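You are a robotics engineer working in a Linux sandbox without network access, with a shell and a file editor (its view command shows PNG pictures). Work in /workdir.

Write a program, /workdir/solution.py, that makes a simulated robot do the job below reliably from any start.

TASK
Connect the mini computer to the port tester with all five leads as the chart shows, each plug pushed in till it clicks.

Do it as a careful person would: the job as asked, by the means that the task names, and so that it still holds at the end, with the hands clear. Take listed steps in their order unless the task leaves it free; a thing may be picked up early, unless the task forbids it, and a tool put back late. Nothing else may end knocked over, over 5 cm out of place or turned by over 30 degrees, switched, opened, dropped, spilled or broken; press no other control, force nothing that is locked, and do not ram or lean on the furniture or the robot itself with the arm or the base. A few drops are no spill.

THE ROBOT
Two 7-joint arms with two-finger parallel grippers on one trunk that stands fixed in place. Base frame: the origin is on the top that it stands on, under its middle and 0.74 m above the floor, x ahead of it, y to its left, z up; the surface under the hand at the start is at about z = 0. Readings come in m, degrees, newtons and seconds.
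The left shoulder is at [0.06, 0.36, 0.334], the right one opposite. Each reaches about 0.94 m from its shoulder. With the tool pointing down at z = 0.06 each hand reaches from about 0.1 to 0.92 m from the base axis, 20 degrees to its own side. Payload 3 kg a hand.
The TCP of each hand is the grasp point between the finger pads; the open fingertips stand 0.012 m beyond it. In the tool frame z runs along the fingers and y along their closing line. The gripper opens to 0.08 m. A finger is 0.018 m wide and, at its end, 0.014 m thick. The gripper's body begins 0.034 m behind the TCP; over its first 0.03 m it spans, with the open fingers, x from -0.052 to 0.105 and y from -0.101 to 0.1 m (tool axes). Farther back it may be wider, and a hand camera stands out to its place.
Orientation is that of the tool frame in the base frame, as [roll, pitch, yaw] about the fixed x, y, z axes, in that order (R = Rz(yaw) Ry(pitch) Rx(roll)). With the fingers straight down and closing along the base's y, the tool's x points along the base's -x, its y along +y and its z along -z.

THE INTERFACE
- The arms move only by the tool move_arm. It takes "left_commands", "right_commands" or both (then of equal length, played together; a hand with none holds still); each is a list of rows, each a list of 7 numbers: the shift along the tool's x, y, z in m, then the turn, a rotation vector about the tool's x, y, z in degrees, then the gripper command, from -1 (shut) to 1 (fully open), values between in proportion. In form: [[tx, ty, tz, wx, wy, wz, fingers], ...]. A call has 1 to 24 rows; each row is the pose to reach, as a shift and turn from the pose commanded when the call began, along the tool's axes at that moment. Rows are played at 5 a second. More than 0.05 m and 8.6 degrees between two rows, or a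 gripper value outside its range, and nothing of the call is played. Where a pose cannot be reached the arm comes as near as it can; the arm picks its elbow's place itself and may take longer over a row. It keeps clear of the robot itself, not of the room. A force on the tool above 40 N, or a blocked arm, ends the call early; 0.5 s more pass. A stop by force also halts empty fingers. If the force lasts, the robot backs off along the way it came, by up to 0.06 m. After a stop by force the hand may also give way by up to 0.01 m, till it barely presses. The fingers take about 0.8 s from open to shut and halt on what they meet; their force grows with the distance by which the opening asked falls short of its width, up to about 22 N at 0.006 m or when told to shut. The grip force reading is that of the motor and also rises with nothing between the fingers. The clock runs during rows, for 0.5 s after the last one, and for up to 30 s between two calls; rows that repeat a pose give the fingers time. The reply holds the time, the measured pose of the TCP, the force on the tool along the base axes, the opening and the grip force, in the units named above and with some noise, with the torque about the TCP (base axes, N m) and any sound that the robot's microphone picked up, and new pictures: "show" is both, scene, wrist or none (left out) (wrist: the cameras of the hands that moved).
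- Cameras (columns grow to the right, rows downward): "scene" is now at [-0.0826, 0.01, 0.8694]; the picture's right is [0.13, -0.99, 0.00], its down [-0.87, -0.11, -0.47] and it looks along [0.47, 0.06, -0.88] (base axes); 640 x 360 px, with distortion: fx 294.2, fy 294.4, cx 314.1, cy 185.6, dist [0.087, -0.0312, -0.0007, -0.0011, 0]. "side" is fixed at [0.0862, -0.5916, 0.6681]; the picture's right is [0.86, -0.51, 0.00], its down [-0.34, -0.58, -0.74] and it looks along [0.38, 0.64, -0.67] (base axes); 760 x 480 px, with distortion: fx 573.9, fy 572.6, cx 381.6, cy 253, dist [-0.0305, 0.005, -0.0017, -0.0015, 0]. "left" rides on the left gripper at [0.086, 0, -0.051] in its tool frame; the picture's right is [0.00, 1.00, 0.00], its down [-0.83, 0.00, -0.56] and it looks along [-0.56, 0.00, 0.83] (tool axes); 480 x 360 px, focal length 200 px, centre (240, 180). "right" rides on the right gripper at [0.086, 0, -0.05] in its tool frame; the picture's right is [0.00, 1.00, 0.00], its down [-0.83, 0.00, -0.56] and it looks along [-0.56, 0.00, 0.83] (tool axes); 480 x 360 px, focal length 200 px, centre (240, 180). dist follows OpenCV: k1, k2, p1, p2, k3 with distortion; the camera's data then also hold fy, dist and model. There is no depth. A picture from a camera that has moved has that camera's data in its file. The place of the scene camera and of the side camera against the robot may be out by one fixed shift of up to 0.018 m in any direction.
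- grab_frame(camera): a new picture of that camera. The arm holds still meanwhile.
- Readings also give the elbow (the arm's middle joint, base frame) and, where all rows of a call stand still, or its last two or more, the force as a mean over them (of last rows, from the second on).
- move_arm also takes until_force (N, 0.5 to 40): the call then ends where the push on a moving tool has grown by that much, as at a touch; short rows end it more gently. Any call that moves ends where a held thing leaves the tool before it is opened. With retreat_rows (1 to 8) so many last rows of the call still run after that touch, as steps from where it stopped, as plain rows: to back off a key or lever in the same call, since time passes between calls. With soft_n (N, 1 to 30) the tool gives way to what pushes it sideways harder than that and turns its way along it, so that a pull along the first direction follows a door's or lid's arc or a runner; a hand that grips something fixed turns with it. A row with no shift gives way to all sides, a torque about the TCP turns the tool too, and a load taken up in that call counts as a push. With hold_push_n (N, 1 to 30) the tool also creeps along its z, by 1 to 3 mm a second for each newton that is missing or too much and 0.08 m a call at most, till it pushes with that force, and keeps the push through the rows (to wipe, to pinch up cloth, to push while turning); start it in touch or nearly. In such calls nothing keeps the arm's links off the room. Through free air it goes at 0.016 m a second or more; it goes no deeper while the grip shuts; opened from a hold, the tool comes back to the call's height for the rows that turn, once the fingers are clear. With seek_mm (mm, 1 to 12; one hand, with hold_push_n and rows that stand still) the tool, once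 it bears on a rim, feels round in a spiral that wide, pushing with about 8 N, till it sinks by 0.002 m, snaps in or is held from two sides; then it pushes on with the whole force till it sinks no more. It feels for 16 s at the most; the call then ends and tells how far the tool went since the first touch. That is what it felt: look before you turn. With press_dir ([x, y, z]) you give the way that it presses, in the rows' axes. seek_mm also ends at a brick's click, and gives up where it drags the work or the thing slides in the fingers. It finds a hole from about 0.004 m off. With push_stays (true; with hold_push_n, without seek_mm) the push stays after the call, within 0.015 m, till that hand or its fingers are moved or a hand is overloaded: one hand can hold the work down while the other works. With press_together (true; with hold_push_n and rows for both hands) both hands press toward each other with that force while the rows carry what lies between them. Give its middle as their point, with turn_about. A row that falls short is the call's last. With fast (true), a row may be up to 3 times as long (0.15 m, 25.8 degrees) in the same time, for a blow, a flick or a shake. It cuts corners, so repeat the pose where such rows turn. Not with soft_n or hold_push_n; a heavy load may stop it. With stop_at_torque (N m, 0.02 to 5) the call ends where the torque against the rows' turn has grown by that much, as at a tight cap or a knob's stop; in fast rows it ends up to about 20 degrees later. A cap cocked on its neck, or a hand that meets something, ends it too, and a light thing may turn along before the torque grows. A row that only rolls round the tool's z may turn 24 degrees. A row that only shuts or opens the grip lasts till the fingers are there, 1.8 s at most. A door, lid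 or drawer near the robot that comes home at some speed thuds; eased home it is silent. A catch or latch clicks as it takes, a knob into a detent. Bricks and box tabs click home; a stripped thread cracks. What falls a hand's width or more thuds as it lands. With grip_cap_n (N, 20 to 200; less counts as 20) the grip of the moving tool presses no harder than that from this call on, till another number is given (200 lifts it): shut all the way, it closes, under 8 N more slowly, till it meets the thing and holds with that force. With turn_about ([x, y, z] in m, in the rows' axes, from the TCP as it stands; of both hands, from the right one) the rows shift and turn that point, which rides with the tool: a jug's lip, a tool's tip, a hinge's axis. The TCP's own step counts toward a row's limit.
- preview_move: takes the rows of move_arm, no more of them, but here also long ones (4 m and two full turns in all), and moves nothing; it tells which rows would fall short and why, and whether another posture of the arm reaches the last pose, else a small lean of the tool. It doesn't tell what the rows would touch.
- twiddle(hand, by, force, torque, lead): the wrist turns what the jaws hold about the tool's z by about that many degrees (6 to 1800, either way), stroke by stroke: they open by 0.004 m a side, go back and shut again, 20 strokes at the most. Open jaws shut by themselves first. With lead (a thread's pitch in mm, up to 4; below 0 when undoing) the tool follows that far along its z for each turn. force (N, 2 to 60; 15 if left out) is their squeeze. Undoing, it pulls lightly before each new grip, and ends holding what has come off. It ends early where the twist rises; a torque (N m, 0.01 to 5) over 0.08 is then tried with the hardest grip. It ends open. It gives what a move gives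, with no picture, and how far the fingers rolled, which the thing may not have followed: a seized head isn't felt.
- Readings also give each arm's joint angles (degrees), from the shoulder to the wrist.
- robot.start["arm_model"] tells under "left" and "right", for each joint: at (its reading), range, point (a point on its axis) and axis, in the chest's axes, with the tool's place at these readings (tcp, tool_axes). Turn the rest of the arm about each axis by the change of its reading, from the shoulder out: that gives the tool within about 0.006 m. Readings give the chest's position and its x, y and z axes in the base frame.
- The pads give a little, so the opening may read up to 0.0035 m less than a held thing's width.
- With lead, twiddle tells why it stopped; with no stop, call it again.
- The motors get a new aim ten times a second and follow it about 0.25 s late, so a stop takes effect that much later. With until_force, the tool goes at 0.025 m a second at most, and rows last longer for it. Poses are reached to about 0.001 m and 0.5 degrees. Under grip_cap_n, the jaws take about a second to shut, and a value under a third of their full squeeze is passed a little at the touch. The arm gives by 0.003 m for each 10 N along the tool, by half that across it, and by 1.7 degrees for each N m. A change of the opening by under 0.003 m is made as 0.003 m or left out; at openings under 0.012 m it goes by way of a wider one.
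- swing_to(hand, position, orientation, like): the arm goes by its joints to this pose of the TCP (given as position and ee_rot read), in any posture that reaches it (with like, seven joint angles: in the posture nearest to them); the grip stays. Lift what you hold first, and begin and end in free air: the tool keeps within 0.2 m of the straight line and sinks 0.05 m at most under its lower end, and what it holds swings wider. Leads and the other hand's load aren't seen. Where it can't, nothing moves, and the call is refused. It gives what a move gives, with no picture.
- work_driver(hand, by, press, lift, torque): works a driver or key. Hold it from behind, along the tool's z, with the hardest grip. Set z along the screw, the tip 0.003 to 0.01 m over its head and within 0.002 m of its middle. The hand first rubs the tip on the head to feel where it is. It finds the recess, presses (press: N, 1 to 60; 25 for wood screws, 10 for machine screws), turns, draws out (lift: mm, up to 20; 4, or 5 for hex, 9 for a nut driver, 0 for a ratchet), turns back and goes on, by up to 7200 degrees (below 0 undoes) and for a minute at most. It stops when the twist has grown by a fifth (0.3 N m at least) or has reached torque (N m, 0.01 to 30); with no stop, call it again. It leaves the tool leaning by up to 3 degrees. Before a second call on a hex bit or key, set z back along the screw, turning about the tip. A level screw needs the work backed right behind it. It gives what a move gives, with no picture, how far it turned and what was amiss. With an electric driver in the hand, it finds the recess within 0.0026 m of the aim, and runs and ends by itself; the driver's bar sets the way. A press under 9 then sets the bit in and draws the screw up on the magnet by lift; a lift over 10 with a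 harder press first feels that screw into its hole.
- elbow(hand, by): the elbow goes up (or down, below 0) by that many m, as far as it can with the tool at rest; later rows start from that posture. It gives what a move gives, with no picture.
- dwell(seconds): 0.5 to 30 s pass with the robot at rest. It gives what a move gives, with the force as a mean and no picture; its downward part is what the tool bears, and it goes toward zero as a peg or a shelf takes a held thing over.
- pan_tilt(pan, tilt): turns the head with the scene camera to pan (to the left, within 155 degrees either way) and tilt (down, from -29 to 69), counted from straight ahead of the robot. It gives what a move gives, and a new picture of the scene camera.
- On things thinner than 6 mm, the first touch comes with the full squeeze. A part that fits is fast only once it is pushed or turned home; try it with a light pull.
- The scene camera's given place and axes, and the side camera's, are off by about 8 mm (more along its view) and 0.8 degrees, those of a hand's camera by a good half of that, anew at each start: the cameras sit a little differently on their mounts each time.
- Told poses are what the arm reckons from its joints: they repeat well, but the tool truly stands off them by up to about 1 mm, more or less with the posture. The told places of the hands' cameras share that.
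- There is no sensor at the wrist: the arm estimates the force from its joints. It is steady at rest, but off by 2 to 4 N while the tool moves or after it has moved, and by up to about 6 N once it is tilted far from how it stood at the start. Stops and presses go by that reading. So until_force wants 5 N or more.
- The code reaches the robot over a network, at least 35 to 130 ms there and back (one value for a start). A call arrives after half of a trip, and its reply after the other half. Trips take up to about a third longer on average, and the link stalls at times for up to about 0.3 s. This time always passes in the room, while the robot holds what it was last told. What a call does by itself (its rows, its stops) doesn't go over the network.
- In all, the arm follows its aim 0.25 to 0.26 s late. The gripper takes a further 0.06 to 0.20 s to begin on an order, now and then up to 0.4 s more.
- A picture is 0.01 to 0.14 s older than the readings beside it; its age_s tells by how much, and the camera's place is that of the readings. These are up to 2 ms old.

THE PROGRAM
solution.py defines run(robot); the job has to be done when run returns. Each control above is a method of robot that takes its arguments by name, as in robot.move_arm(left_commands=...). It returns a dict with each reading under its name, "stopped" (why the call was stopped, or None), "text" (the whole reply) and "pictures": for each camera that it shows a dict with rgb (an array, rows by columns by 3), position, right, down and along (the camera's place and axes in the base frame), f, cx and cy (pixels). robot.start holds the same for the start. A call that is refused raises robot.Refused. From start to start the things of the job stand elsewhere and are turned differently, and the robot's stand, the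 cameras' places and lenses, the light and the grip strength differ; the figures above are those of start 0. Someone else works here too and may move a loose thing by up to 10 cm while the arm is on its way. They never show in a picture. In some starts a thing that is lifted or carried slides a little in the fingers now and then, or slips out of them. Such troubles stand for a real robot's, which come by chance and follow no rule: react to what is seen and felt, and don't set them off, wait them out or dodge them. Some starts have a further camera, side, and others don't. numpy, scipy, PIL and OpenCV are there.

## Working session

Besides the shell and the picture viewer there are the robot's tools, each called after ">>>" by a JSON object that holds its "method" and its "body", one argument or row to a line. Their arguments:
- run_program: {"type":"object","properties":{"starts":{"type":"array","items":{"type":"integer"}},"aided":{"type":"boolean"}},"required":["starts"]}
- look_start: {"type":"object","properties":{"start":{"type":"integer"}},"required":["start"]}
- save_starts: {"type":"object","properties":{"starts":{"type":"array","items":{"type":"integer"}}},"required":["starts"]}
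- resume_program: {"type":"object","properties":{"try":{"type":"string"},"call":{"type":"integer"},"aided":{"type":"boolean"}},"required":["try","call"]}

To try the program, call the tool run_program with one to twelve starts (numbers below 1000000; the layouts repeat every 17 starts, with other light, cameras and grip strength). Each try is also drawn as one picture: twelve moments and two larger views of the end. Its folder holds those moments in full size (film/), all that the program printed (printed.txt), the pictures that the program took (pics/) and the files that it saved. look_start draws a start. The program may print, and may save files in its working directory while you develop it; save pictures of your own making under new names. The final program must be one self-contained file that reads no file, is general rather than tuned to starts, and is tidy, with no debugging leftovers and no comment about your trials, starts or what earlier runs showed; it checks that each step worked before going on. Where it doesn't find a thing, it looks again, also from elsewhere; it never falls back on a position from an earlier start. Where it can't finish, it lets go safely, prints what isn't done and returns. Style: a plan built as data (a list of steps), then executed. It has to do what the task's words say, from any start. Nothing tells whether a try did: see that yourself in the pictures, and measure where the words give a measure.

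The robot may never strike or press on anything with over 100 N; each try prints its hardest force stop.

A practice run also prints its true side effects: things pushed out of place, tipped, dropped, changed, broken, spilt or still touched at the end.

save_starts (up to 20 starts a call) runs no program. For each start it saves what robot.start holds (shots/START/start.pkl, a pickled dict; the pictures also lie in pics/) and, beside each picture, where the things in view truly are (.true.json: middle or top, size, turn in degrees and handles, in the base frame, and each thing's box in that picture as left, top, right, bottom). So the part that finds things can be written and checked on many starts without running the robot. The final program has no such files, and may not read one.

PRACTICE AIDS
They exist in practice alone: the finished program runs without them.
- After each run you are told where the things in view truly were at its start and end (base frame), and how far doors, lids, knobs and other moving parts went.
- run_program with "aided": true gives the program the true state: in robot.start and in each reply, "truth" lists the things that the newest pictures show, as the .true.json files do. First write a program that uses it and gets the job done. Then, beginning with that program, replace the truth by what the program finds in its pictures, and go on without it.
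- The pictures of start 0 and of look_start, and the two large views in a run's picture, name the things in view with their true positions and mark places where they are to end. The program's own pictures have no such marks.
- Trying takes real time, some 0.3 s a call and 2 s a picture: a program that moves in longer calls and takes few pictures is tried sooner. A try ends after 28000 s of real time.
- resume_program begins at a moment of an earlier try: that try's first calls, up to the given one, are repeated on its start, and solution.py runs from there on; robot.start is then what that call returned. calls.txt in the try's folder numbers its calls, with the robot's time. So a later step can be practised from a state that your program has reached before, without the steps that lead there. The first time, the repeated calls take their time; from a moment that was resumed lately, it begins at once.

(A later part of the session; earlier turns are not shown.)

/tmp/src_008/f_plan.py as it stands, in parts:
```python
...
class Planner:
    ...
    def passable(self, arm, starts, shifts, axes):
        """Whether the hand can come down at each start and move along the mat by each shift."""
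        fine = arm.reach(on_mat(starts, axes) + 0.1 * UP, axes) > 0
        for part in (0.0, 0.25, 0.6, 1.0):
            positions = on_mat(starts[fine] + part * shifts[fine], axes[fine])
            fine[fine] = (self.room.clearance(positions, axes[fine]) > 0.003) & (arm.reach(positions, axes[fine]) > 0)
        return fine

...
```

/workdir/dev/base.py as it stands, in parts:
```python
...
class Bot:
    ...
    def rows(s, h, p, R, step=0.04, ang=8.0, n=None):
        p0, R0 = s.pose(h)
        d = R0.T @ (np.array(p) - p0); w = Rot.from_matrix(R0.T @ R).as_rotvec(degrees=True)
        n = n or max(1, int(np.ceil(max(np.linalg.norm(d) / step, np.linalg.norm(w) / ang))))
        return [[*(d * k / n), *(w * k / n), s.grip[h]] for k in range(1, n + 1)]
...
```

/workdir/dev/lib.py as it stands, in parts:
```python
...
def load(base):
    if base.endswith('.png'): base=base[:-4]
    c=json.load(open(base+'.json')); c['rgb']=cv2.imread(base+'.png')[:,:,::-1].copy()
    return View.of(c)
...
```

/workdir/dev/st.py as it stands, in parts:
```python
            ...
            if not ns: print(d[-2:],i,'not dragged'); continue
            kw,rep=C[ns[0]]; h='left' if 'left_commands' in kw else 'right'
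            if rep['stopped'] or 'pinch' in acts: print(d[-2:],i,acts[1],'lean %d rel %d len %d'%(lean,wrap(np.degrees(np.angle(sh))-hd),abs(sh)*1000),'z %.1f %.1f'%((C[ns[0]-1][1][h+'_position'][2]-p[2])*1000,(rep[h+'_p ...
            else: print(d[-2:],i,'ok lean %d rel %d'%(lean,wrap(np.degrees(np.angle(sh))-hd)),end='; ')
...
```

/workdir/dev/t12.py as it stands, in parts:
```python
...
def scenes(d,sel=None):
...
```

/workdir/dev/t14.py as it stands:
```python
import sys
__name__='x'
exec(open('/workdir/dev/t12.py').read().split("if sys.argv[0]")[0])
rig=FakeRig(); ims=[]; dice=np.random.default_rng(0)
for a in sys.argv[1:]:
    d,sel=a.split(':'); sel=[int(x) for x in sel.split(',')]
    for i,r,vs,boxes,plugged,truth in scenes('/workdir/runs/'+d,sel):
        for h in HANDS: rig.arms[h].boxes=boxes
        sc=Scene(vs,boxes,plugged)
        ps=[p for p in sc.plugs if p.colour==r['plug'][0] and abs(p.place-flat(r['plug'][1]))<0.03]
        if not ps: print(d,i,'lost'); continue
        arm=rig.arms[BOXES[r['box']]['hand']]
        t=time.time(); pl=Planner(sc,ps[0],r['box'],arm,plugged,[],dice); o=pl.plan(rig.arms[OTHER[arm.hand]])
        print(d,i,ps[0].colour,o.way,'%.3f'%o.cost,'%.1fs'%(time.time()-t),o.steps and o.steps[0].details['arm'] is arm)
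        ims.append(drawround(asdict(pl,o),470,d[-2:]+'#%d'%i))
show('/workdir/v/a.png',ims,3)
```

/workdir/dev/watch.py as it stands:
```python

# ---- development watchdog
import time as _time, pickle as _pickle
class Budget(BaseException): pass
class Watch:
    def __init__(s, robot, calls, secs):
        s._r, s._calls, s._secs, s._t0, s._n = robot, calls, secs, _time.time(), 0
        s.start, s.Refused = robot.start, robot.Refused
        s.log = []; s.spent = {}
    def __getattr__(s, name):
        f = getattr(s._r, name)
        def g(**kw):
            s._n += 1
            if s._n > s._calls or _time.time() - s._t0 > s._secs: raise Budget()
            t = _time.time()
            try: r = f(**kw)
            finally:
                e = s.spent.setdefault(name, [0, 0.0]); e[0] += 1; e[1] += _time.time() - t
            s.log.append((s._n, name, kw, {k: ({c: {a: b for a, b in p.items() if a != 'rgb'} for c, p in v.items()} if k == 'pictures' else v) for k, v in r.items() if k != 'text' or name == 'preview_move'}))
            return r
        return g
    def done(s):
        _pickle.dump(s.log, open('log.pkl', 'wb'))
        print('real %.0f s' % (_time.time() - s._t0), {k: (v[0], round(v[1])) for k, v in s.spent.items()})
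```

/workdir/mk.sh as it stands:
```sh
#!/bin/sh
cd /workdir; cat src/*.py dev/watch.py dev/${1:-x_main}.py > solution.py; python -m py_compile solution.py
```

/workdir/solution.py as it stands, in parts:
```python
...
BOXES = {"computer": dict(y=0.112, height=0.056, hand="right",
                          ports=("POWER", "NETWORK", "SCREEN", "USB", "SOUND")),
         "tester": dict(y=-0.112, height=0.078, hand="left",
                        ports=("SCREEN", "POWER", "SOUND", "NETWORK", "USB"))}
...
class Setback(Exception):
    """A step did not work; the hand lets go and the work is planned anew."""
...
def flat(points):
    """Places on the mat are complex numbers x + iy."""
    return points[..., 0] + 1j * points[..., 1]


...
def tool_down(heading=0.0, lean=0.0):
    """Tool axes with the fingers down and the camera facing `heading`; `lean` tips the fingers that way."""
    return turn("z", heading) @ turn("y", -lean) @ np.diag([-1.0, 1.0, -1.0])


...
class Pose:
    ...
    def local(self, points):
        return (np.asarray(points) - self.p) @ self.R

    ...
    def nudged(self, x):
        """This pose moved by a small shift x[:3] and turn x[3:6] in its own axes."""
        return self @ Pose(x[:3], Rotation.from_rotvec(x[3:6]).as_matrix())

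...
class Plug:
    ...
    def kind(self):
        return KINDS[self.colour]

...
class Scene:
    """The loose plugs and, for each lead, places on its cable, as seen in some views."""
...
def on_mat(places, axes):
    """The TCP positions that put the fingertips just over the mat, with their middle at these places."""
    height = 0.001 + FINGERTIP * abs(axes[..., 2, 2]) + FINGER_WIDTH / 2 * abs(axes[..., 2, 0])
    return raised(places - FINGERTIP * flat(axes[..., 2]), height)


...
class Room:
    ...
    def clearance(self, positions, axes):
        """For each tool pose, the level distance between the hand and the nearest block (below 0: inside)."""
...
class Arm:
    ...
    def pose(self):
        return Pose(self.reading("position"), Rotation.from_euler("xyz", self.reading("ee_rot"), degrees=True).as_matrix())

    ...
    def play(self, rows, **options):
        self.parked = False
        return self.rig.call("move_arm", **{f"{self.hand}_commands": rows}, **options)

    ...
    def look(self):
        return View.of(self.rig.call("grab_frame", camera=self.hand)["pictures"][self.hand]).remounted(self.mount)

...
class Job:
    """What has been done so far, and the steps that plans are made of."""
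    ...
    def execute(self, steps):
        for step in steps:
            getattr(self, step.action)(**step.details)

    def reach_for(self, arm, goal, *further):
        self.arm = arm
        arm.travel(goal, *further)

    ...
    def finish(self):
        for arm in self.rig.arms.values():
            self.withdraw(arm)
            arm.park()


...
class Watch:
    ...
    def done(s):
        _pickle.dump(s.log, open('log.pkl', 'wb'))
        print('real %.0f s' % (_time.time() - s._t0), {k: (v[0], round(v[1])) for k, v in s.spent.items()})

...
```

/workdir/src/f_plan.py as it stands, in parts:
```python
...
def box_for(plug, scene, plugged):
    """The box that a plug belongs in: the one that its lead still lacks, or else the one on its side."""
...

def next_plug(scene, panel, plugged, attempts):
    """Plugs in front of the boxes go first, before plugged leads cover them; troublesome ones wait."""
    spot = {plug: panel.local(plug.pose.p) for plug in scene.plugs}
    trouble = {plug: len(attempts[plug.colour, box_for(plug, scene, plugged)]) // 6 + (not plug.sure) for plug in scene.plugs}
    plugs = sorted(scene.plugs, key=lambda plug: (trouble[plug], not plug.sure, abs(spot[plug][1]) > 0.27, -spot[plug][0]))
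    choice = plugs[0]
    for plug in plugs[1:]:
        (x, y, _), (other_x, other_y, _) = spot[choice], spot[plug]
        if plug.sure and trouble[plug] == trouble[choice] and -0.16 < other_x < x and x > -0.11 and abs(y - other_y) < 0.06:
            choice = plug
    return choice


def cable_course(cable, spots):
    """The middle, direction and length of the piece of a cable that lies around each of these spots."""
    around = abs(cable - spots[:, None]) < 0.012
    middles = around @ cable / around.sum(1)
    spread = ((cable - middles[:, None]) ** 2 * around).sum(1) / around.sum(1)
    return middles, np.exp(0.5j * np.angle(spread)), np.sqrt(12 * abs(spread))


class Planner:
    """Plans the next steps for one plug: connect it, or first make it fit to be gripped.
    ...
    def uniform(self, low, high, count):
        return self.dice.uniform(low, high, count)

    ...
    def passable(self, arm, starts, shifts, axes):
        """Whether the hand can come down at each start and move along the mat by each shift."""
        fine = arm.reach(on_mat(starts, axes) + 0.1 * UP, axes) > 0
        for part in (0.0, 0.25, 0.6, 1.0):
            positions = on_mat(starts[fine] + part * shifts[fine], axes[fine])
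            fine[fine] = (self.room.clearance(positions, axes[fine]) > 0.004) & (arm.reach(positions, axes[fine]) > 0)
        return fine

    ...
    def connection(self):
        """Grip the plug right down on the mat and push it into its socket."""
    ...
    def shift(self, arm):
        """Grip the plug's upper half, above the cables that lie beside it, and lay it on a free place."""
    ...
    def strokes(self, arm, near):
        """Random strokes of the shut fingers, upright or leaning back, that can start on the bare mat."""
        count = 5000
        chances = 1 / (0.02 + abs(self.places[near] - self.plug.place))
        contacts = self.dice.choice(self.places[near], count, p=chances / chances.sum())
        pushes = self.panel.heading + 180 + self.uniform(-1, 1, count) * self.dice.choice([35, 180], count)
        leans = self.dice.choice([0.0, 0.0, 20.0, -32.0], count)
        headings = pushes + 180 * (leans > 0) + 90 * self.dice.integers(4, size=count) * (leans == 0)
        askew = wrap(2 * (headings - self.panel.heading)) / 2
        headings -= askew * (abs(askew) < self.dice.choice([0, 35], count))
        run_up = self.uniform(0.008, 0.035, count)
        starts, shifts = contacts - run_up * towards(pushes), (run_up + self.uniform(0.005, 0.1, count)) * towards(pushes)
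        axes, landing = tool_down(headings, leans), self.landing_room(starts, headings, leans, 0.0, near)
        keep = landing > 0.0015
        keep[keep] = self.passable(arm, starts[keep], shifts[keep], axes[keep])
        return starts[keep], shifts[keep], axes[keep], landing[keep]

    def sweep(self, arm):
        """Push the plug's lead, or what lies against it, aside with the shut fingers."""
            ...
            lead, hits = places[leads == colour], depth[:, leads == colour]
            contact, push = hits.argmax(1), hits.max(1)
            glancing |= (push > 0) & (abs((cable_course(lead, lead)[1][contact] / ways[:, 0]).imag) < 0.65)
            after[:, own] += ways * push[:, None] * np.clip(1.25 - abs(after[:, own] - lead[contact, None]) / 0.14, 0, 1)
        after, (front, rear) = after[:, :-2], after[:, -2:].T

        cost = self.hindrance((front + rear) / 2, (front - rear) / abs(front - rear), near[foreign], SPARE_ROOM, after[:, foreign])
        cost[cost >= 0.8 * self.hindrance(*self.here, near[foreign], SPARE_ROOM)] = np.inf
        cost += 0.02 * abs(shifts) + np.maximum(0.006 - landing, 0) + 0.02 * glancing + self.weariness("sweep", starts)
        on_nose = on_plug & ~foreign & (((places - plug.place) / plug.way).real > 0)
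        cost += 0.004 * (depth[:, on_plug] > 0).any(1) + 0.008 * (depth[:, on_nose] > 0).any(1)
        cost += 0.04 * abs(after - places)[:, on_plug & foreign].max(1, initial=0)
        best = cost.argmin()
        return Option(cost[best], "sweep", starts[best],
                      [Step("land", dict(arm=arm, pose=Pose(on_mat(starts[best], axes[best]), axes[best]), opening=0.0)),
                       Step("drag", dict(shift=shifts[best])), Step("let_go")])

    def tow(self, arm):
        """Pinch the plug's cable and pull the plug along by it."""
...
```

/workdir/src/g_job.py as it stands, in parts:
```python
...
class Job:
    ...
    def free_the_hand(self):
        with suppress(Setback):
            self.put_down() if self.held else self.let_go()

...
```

View /workdir/v/a.png

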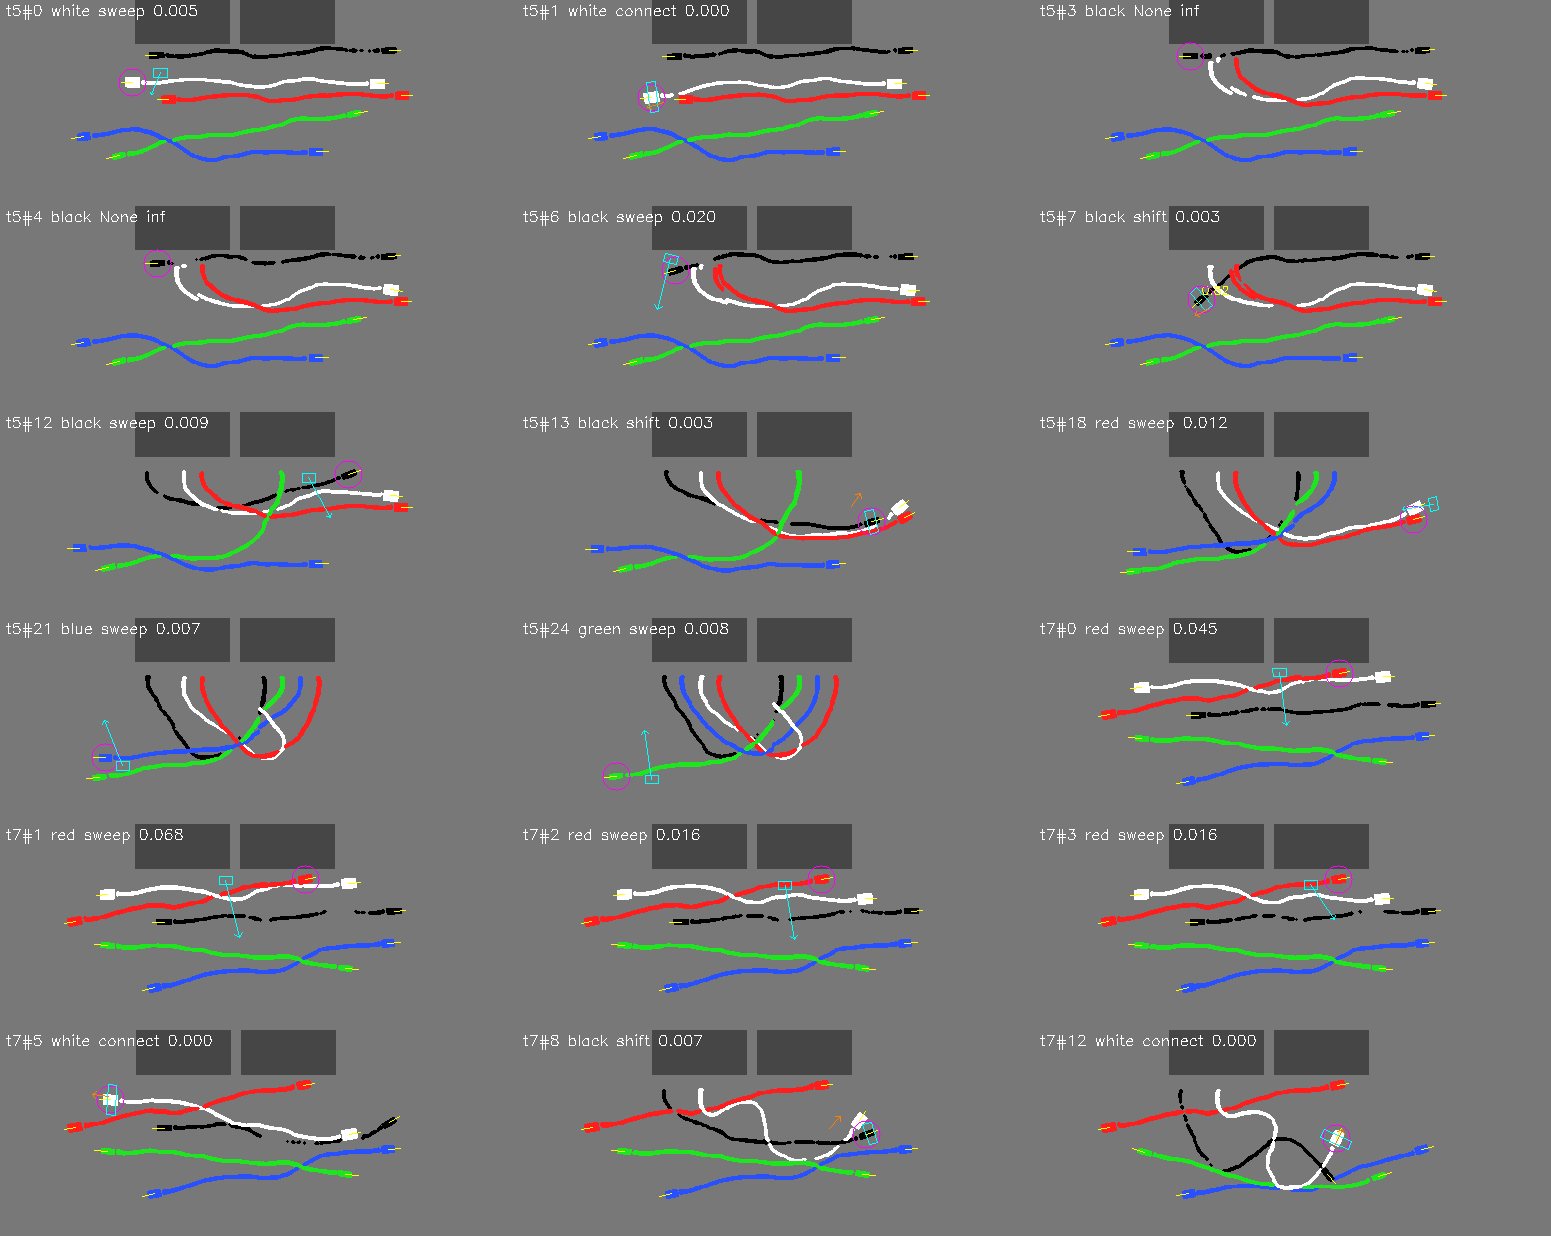

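```bash
cd /workdir; python - <<'E'
p='/workdir/src/f_plan.py'; s=open(p).read()
a=s.index("def next_plug"); b=s.index("def cable_course")
s=s[:a]+'''def next_plug(scene, panel, plugged, attempts):
    """Plugs close in front of the boxes go first, before plugged leads cover them; troublesome ones wait."""
    def urgency(plug):
        x, y, _ = panel.local(plug.pose.p)
        trouble = len(attempts[plug.colour, box_for(plug, scene, plugged)]) // 6 + (not plug.sure)
        return trouble, not plug.sure, abs(y) > 0.27, -x

    return min(scene.plugs, key=urgency)


'''+s[b:]
s=s.replace("self.room.clearance(positions, axes[fine]) > 0.004","self.room.clearance(positions, axes[fine]) > 0.003")
s=s.replace("keep = landing > 0.0015","keep = landing > -0.001")
s=s.replace("cost += 0.02 * abs(shifts) + np.maximum(0.006 - landing, 0) + 0.02 * glancing","cost += 0.02 * abs(shifts) + 300 * np.maximum(0.007 - landing, 0) ** 2 + 0.02 * glancing")
s=s.replace("run_up = self.uniform(0.008, 0.035, count)","run_up = self.uniform(0.006, 0.03, count)")
open(p,'w').write(s)
E
cat > dev/x_main.py <<'E'

_run = run
_plan = Planner.plan
_dump = []
def _plan2(self, other):
    o = _plan(self, other)
    d = dict(n=_W._n, plug=(self.plug.colour, self.plug.pose.p, self.plug.pose.heading, self.plug.score), box=self.box, h=o.cost, way=o.way, plugged=set(_J.plugged),
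             cables=self.scene.cables, plugs=[(p.colour, p.pose.p, p.pose.heading, p.score) for p in self.scene.plugs], panel=self.panel.p,
             steps=[(s.action, {k: (v.p, v.R) if isinstance(v, Pose) else v.hand if isinstance(v, Arm) else v for k, v in s.details.items() if k != 'plug'}) for s in o.steps])
    _dump.append(d)
    print('#%d c%d %s>%s %s h%d s%.2f %s %.3f %s' % (len(_dump) - 1, _W._n, self.plug.colour, self.box[0], (self.plug.pose.p[:2] * 1000).round(), self.plug.pose.heading, self.plug.score, o.way, o.cost,
          'other' if o.steps and o.steps[0].details['arm'] is other else ''))
    return o
Planner.plan = _plan2
_sinit = Setback.__init__
def _sinit2(self, text):
    _sinit(self, text)
    if _dump: _dump[-1].setdefault('end', text)
    _notes.append((_W._n, text))
Setback.__init__ = _sinit2
_notes = []
_init = Job.__init__
def _init2(self, robot):
    global _J
    _J = self; _init(self, robot)
Job.__init__ = _init2
_finish = Job.finish
def _finish2(self):
    if len(self.plugged) == 10 and not hasattr(Job, 'inspect'):
        arm = self.arm
        for name, box in arm.boxes.items():
            for x, z, lean in ((-0.03, 0.115, -10), (-0.02, 0.13, 0)):
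                with suppress(Setback):
                    self.reach_for(arm, box @ Pose([x, 0, z], tool_down(0, lean))); arm.look()
    _finish(self)
Job.finish = _finish2
def run(robot):
    global _W
    _W = Watch(robot, CALLS, SECS)
    try: _run(_W)
    except Budget: print('BUDGET', sorted(_J.plugged))
    finally:
        _W.done()
        _pickle.dump(dict(rounds=_dump, notes=_notes, cal={h: (a.mount, {n: (b.p, b.R) for n, b in (a.boxes or {}).items()}) for h, a in _J.rig.arms.items()}), open('info.pkl', 'wb'))
CALLS, SECS = 750, 2700
E
./mk.sh; python -m pyflakes solution.py 2>&1 | head; python dev/t14.py 008_start5:0,3,4 008_start7:0,1
# dry run with a crude fake robot to catch exceptions
cat > dev/dry.py <<'E'
import sys
__name__='x'
exec(open('/workdir/dev/t12.py').read().split("if sys.argv[0]")[0])
class Fake:
    class Refused(Exception): pass
    def __init__(s):
        s.start=pickle.load(open('/workdir/shots/5/start.pkl','rb')); s.r=dict(s.start); s.n=0
    def get(s,h): return Pose(s.r[h+'_position'],Rotation.from_euler('xyz',s.r[h+'_ee_rot'],degrees=True).as_matrix())
    def put(s,h,p): s.r[h+'_position']=p.p.tolist(); s.r[h+'_ee_rot']=Rotation.from_matrix(p.R).as_euler('xyz',degrees=True).tolist()
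    def move_arm(s,**k):
        h='left' if 'left_commands' in k else 'right'; rows=np.array(k[h+'_commands']); assert 1<=len(rows)<=24
        d=np.diff(np.vstack([np.zeros(7),rows]),axis=0); assert np.linalg.norm(d[:,:3],axis=1).max()<0.05
        p=s.get(h).nudged(np.r_[rows[-1,:3],np.radians(rows[-1,3:6])]); st=None
        low=on_mat(0j,p.R)[2]
        if p.p[2]<low: p.p[2]=low; st='touch'
        s.put(h,p); s.r[h+'_gripper_width']=max((rows[-1,6]+1)*0.04,s.w); s.n+=1
        return dict(s.r,stopped=st,heard='snap' if 'seek_mm' in k and s.n%3==0 else '')
    def swing_to(s,hand,position,orientation,like): s.r[hand+'_position']=position; s.r[hand+'_ee_rot']=orientation; return dict(s.r,stopped=None)
for i,r,vs,boxes,plugged,truth in scenes('/workdir/runs/008_start5',[0,1,7,12,18,21]):
    f=Fake(); job=Job(f)
    for a in job.rig.arms.values(): a.boxes=boxes
    job.plugged=plugged; sc=Scene(vs,boxes,plugged)
    plug=[p for p in sc.plugs if p.colour==r['plug'][0] and abs(p.place-flat(r['plug'][1]))<0.03][0]; f.w=plug.kind.width-0.001
    arm=job.rig.arms[BOXES[r['box']]['hand']]; pl=Planner(sc,plug,r['box'],arm,plugged,[],job.dice)
    for o in (pl.connection(),pl.shift(arm),pl.sweep(arm),pl.tow(arm)):
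        try: job.execute(o.steps); print(i,o.way,'ok',f.n)
        except Setback as e: print(i,o.way,e); job.free_the_hand()
    job.finish()
E
python dev/dry.py
```

```text
python3.13: No module named pyflakes
008_start5 0 white sweep 0.005 0.2s True
008_start5 3 black None inf 0.2s []
008_start5 4 black None inf 0.3s []
008_start7 0 red sweep 0.053 0.3s True
008_start7 1 red sweep 0.028 0.3s True
0 None ok 0
0 None ok 0
0 sweep ok 8
0 None ok 8
1 connect ok 20
1 shift ok 29
1 sweep ok 37
1 None ok 37
7 None ok 0
7 shift ok 9
7 sweep ok 17
7 None ok 17
12 None ok 0
12 None ok 0
12 sweep ok 8
12 None ok 8
18 connect ok 20
18 None ok 20
18 sweep ok 29
18 None ok 29
21 None ok 0
21 None ok 0
21 sweep ok 8
21 tow ok 18
```

```bash
cd /workdir; ./mk.sh; wc -l solution.py; grep -n "CALLS, SECS =" solution.py; grep -n "def next_plug" -A9 solution.py; ls runs | tail -8
```

```text
1258 solution.py
1258:CALLS, SECS = 750, 2700
711:def next_plug(scene, panel, plugged, attempts):
712-    """Plugs close in front of the boxes go first, before plugged leads cover them; troublesome ones wait."""
713-    def urgency(plug):
714-        x, y, _ = panel.local(plug.pose.p)
715-        trouble = len(attempts[plug.colour, box_for(plug, scene, plugged)]) // 6 + (not plug.sure)
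716-        return trouble, not plug.sure, abs(y) > 0.27, -x
717-
718-    return min(scene.plugs, key=urgency)
719-
720-
007_start42
007_start48
008_start1
008_start10
008_start15
008_start5
008_start7
008_start9
```

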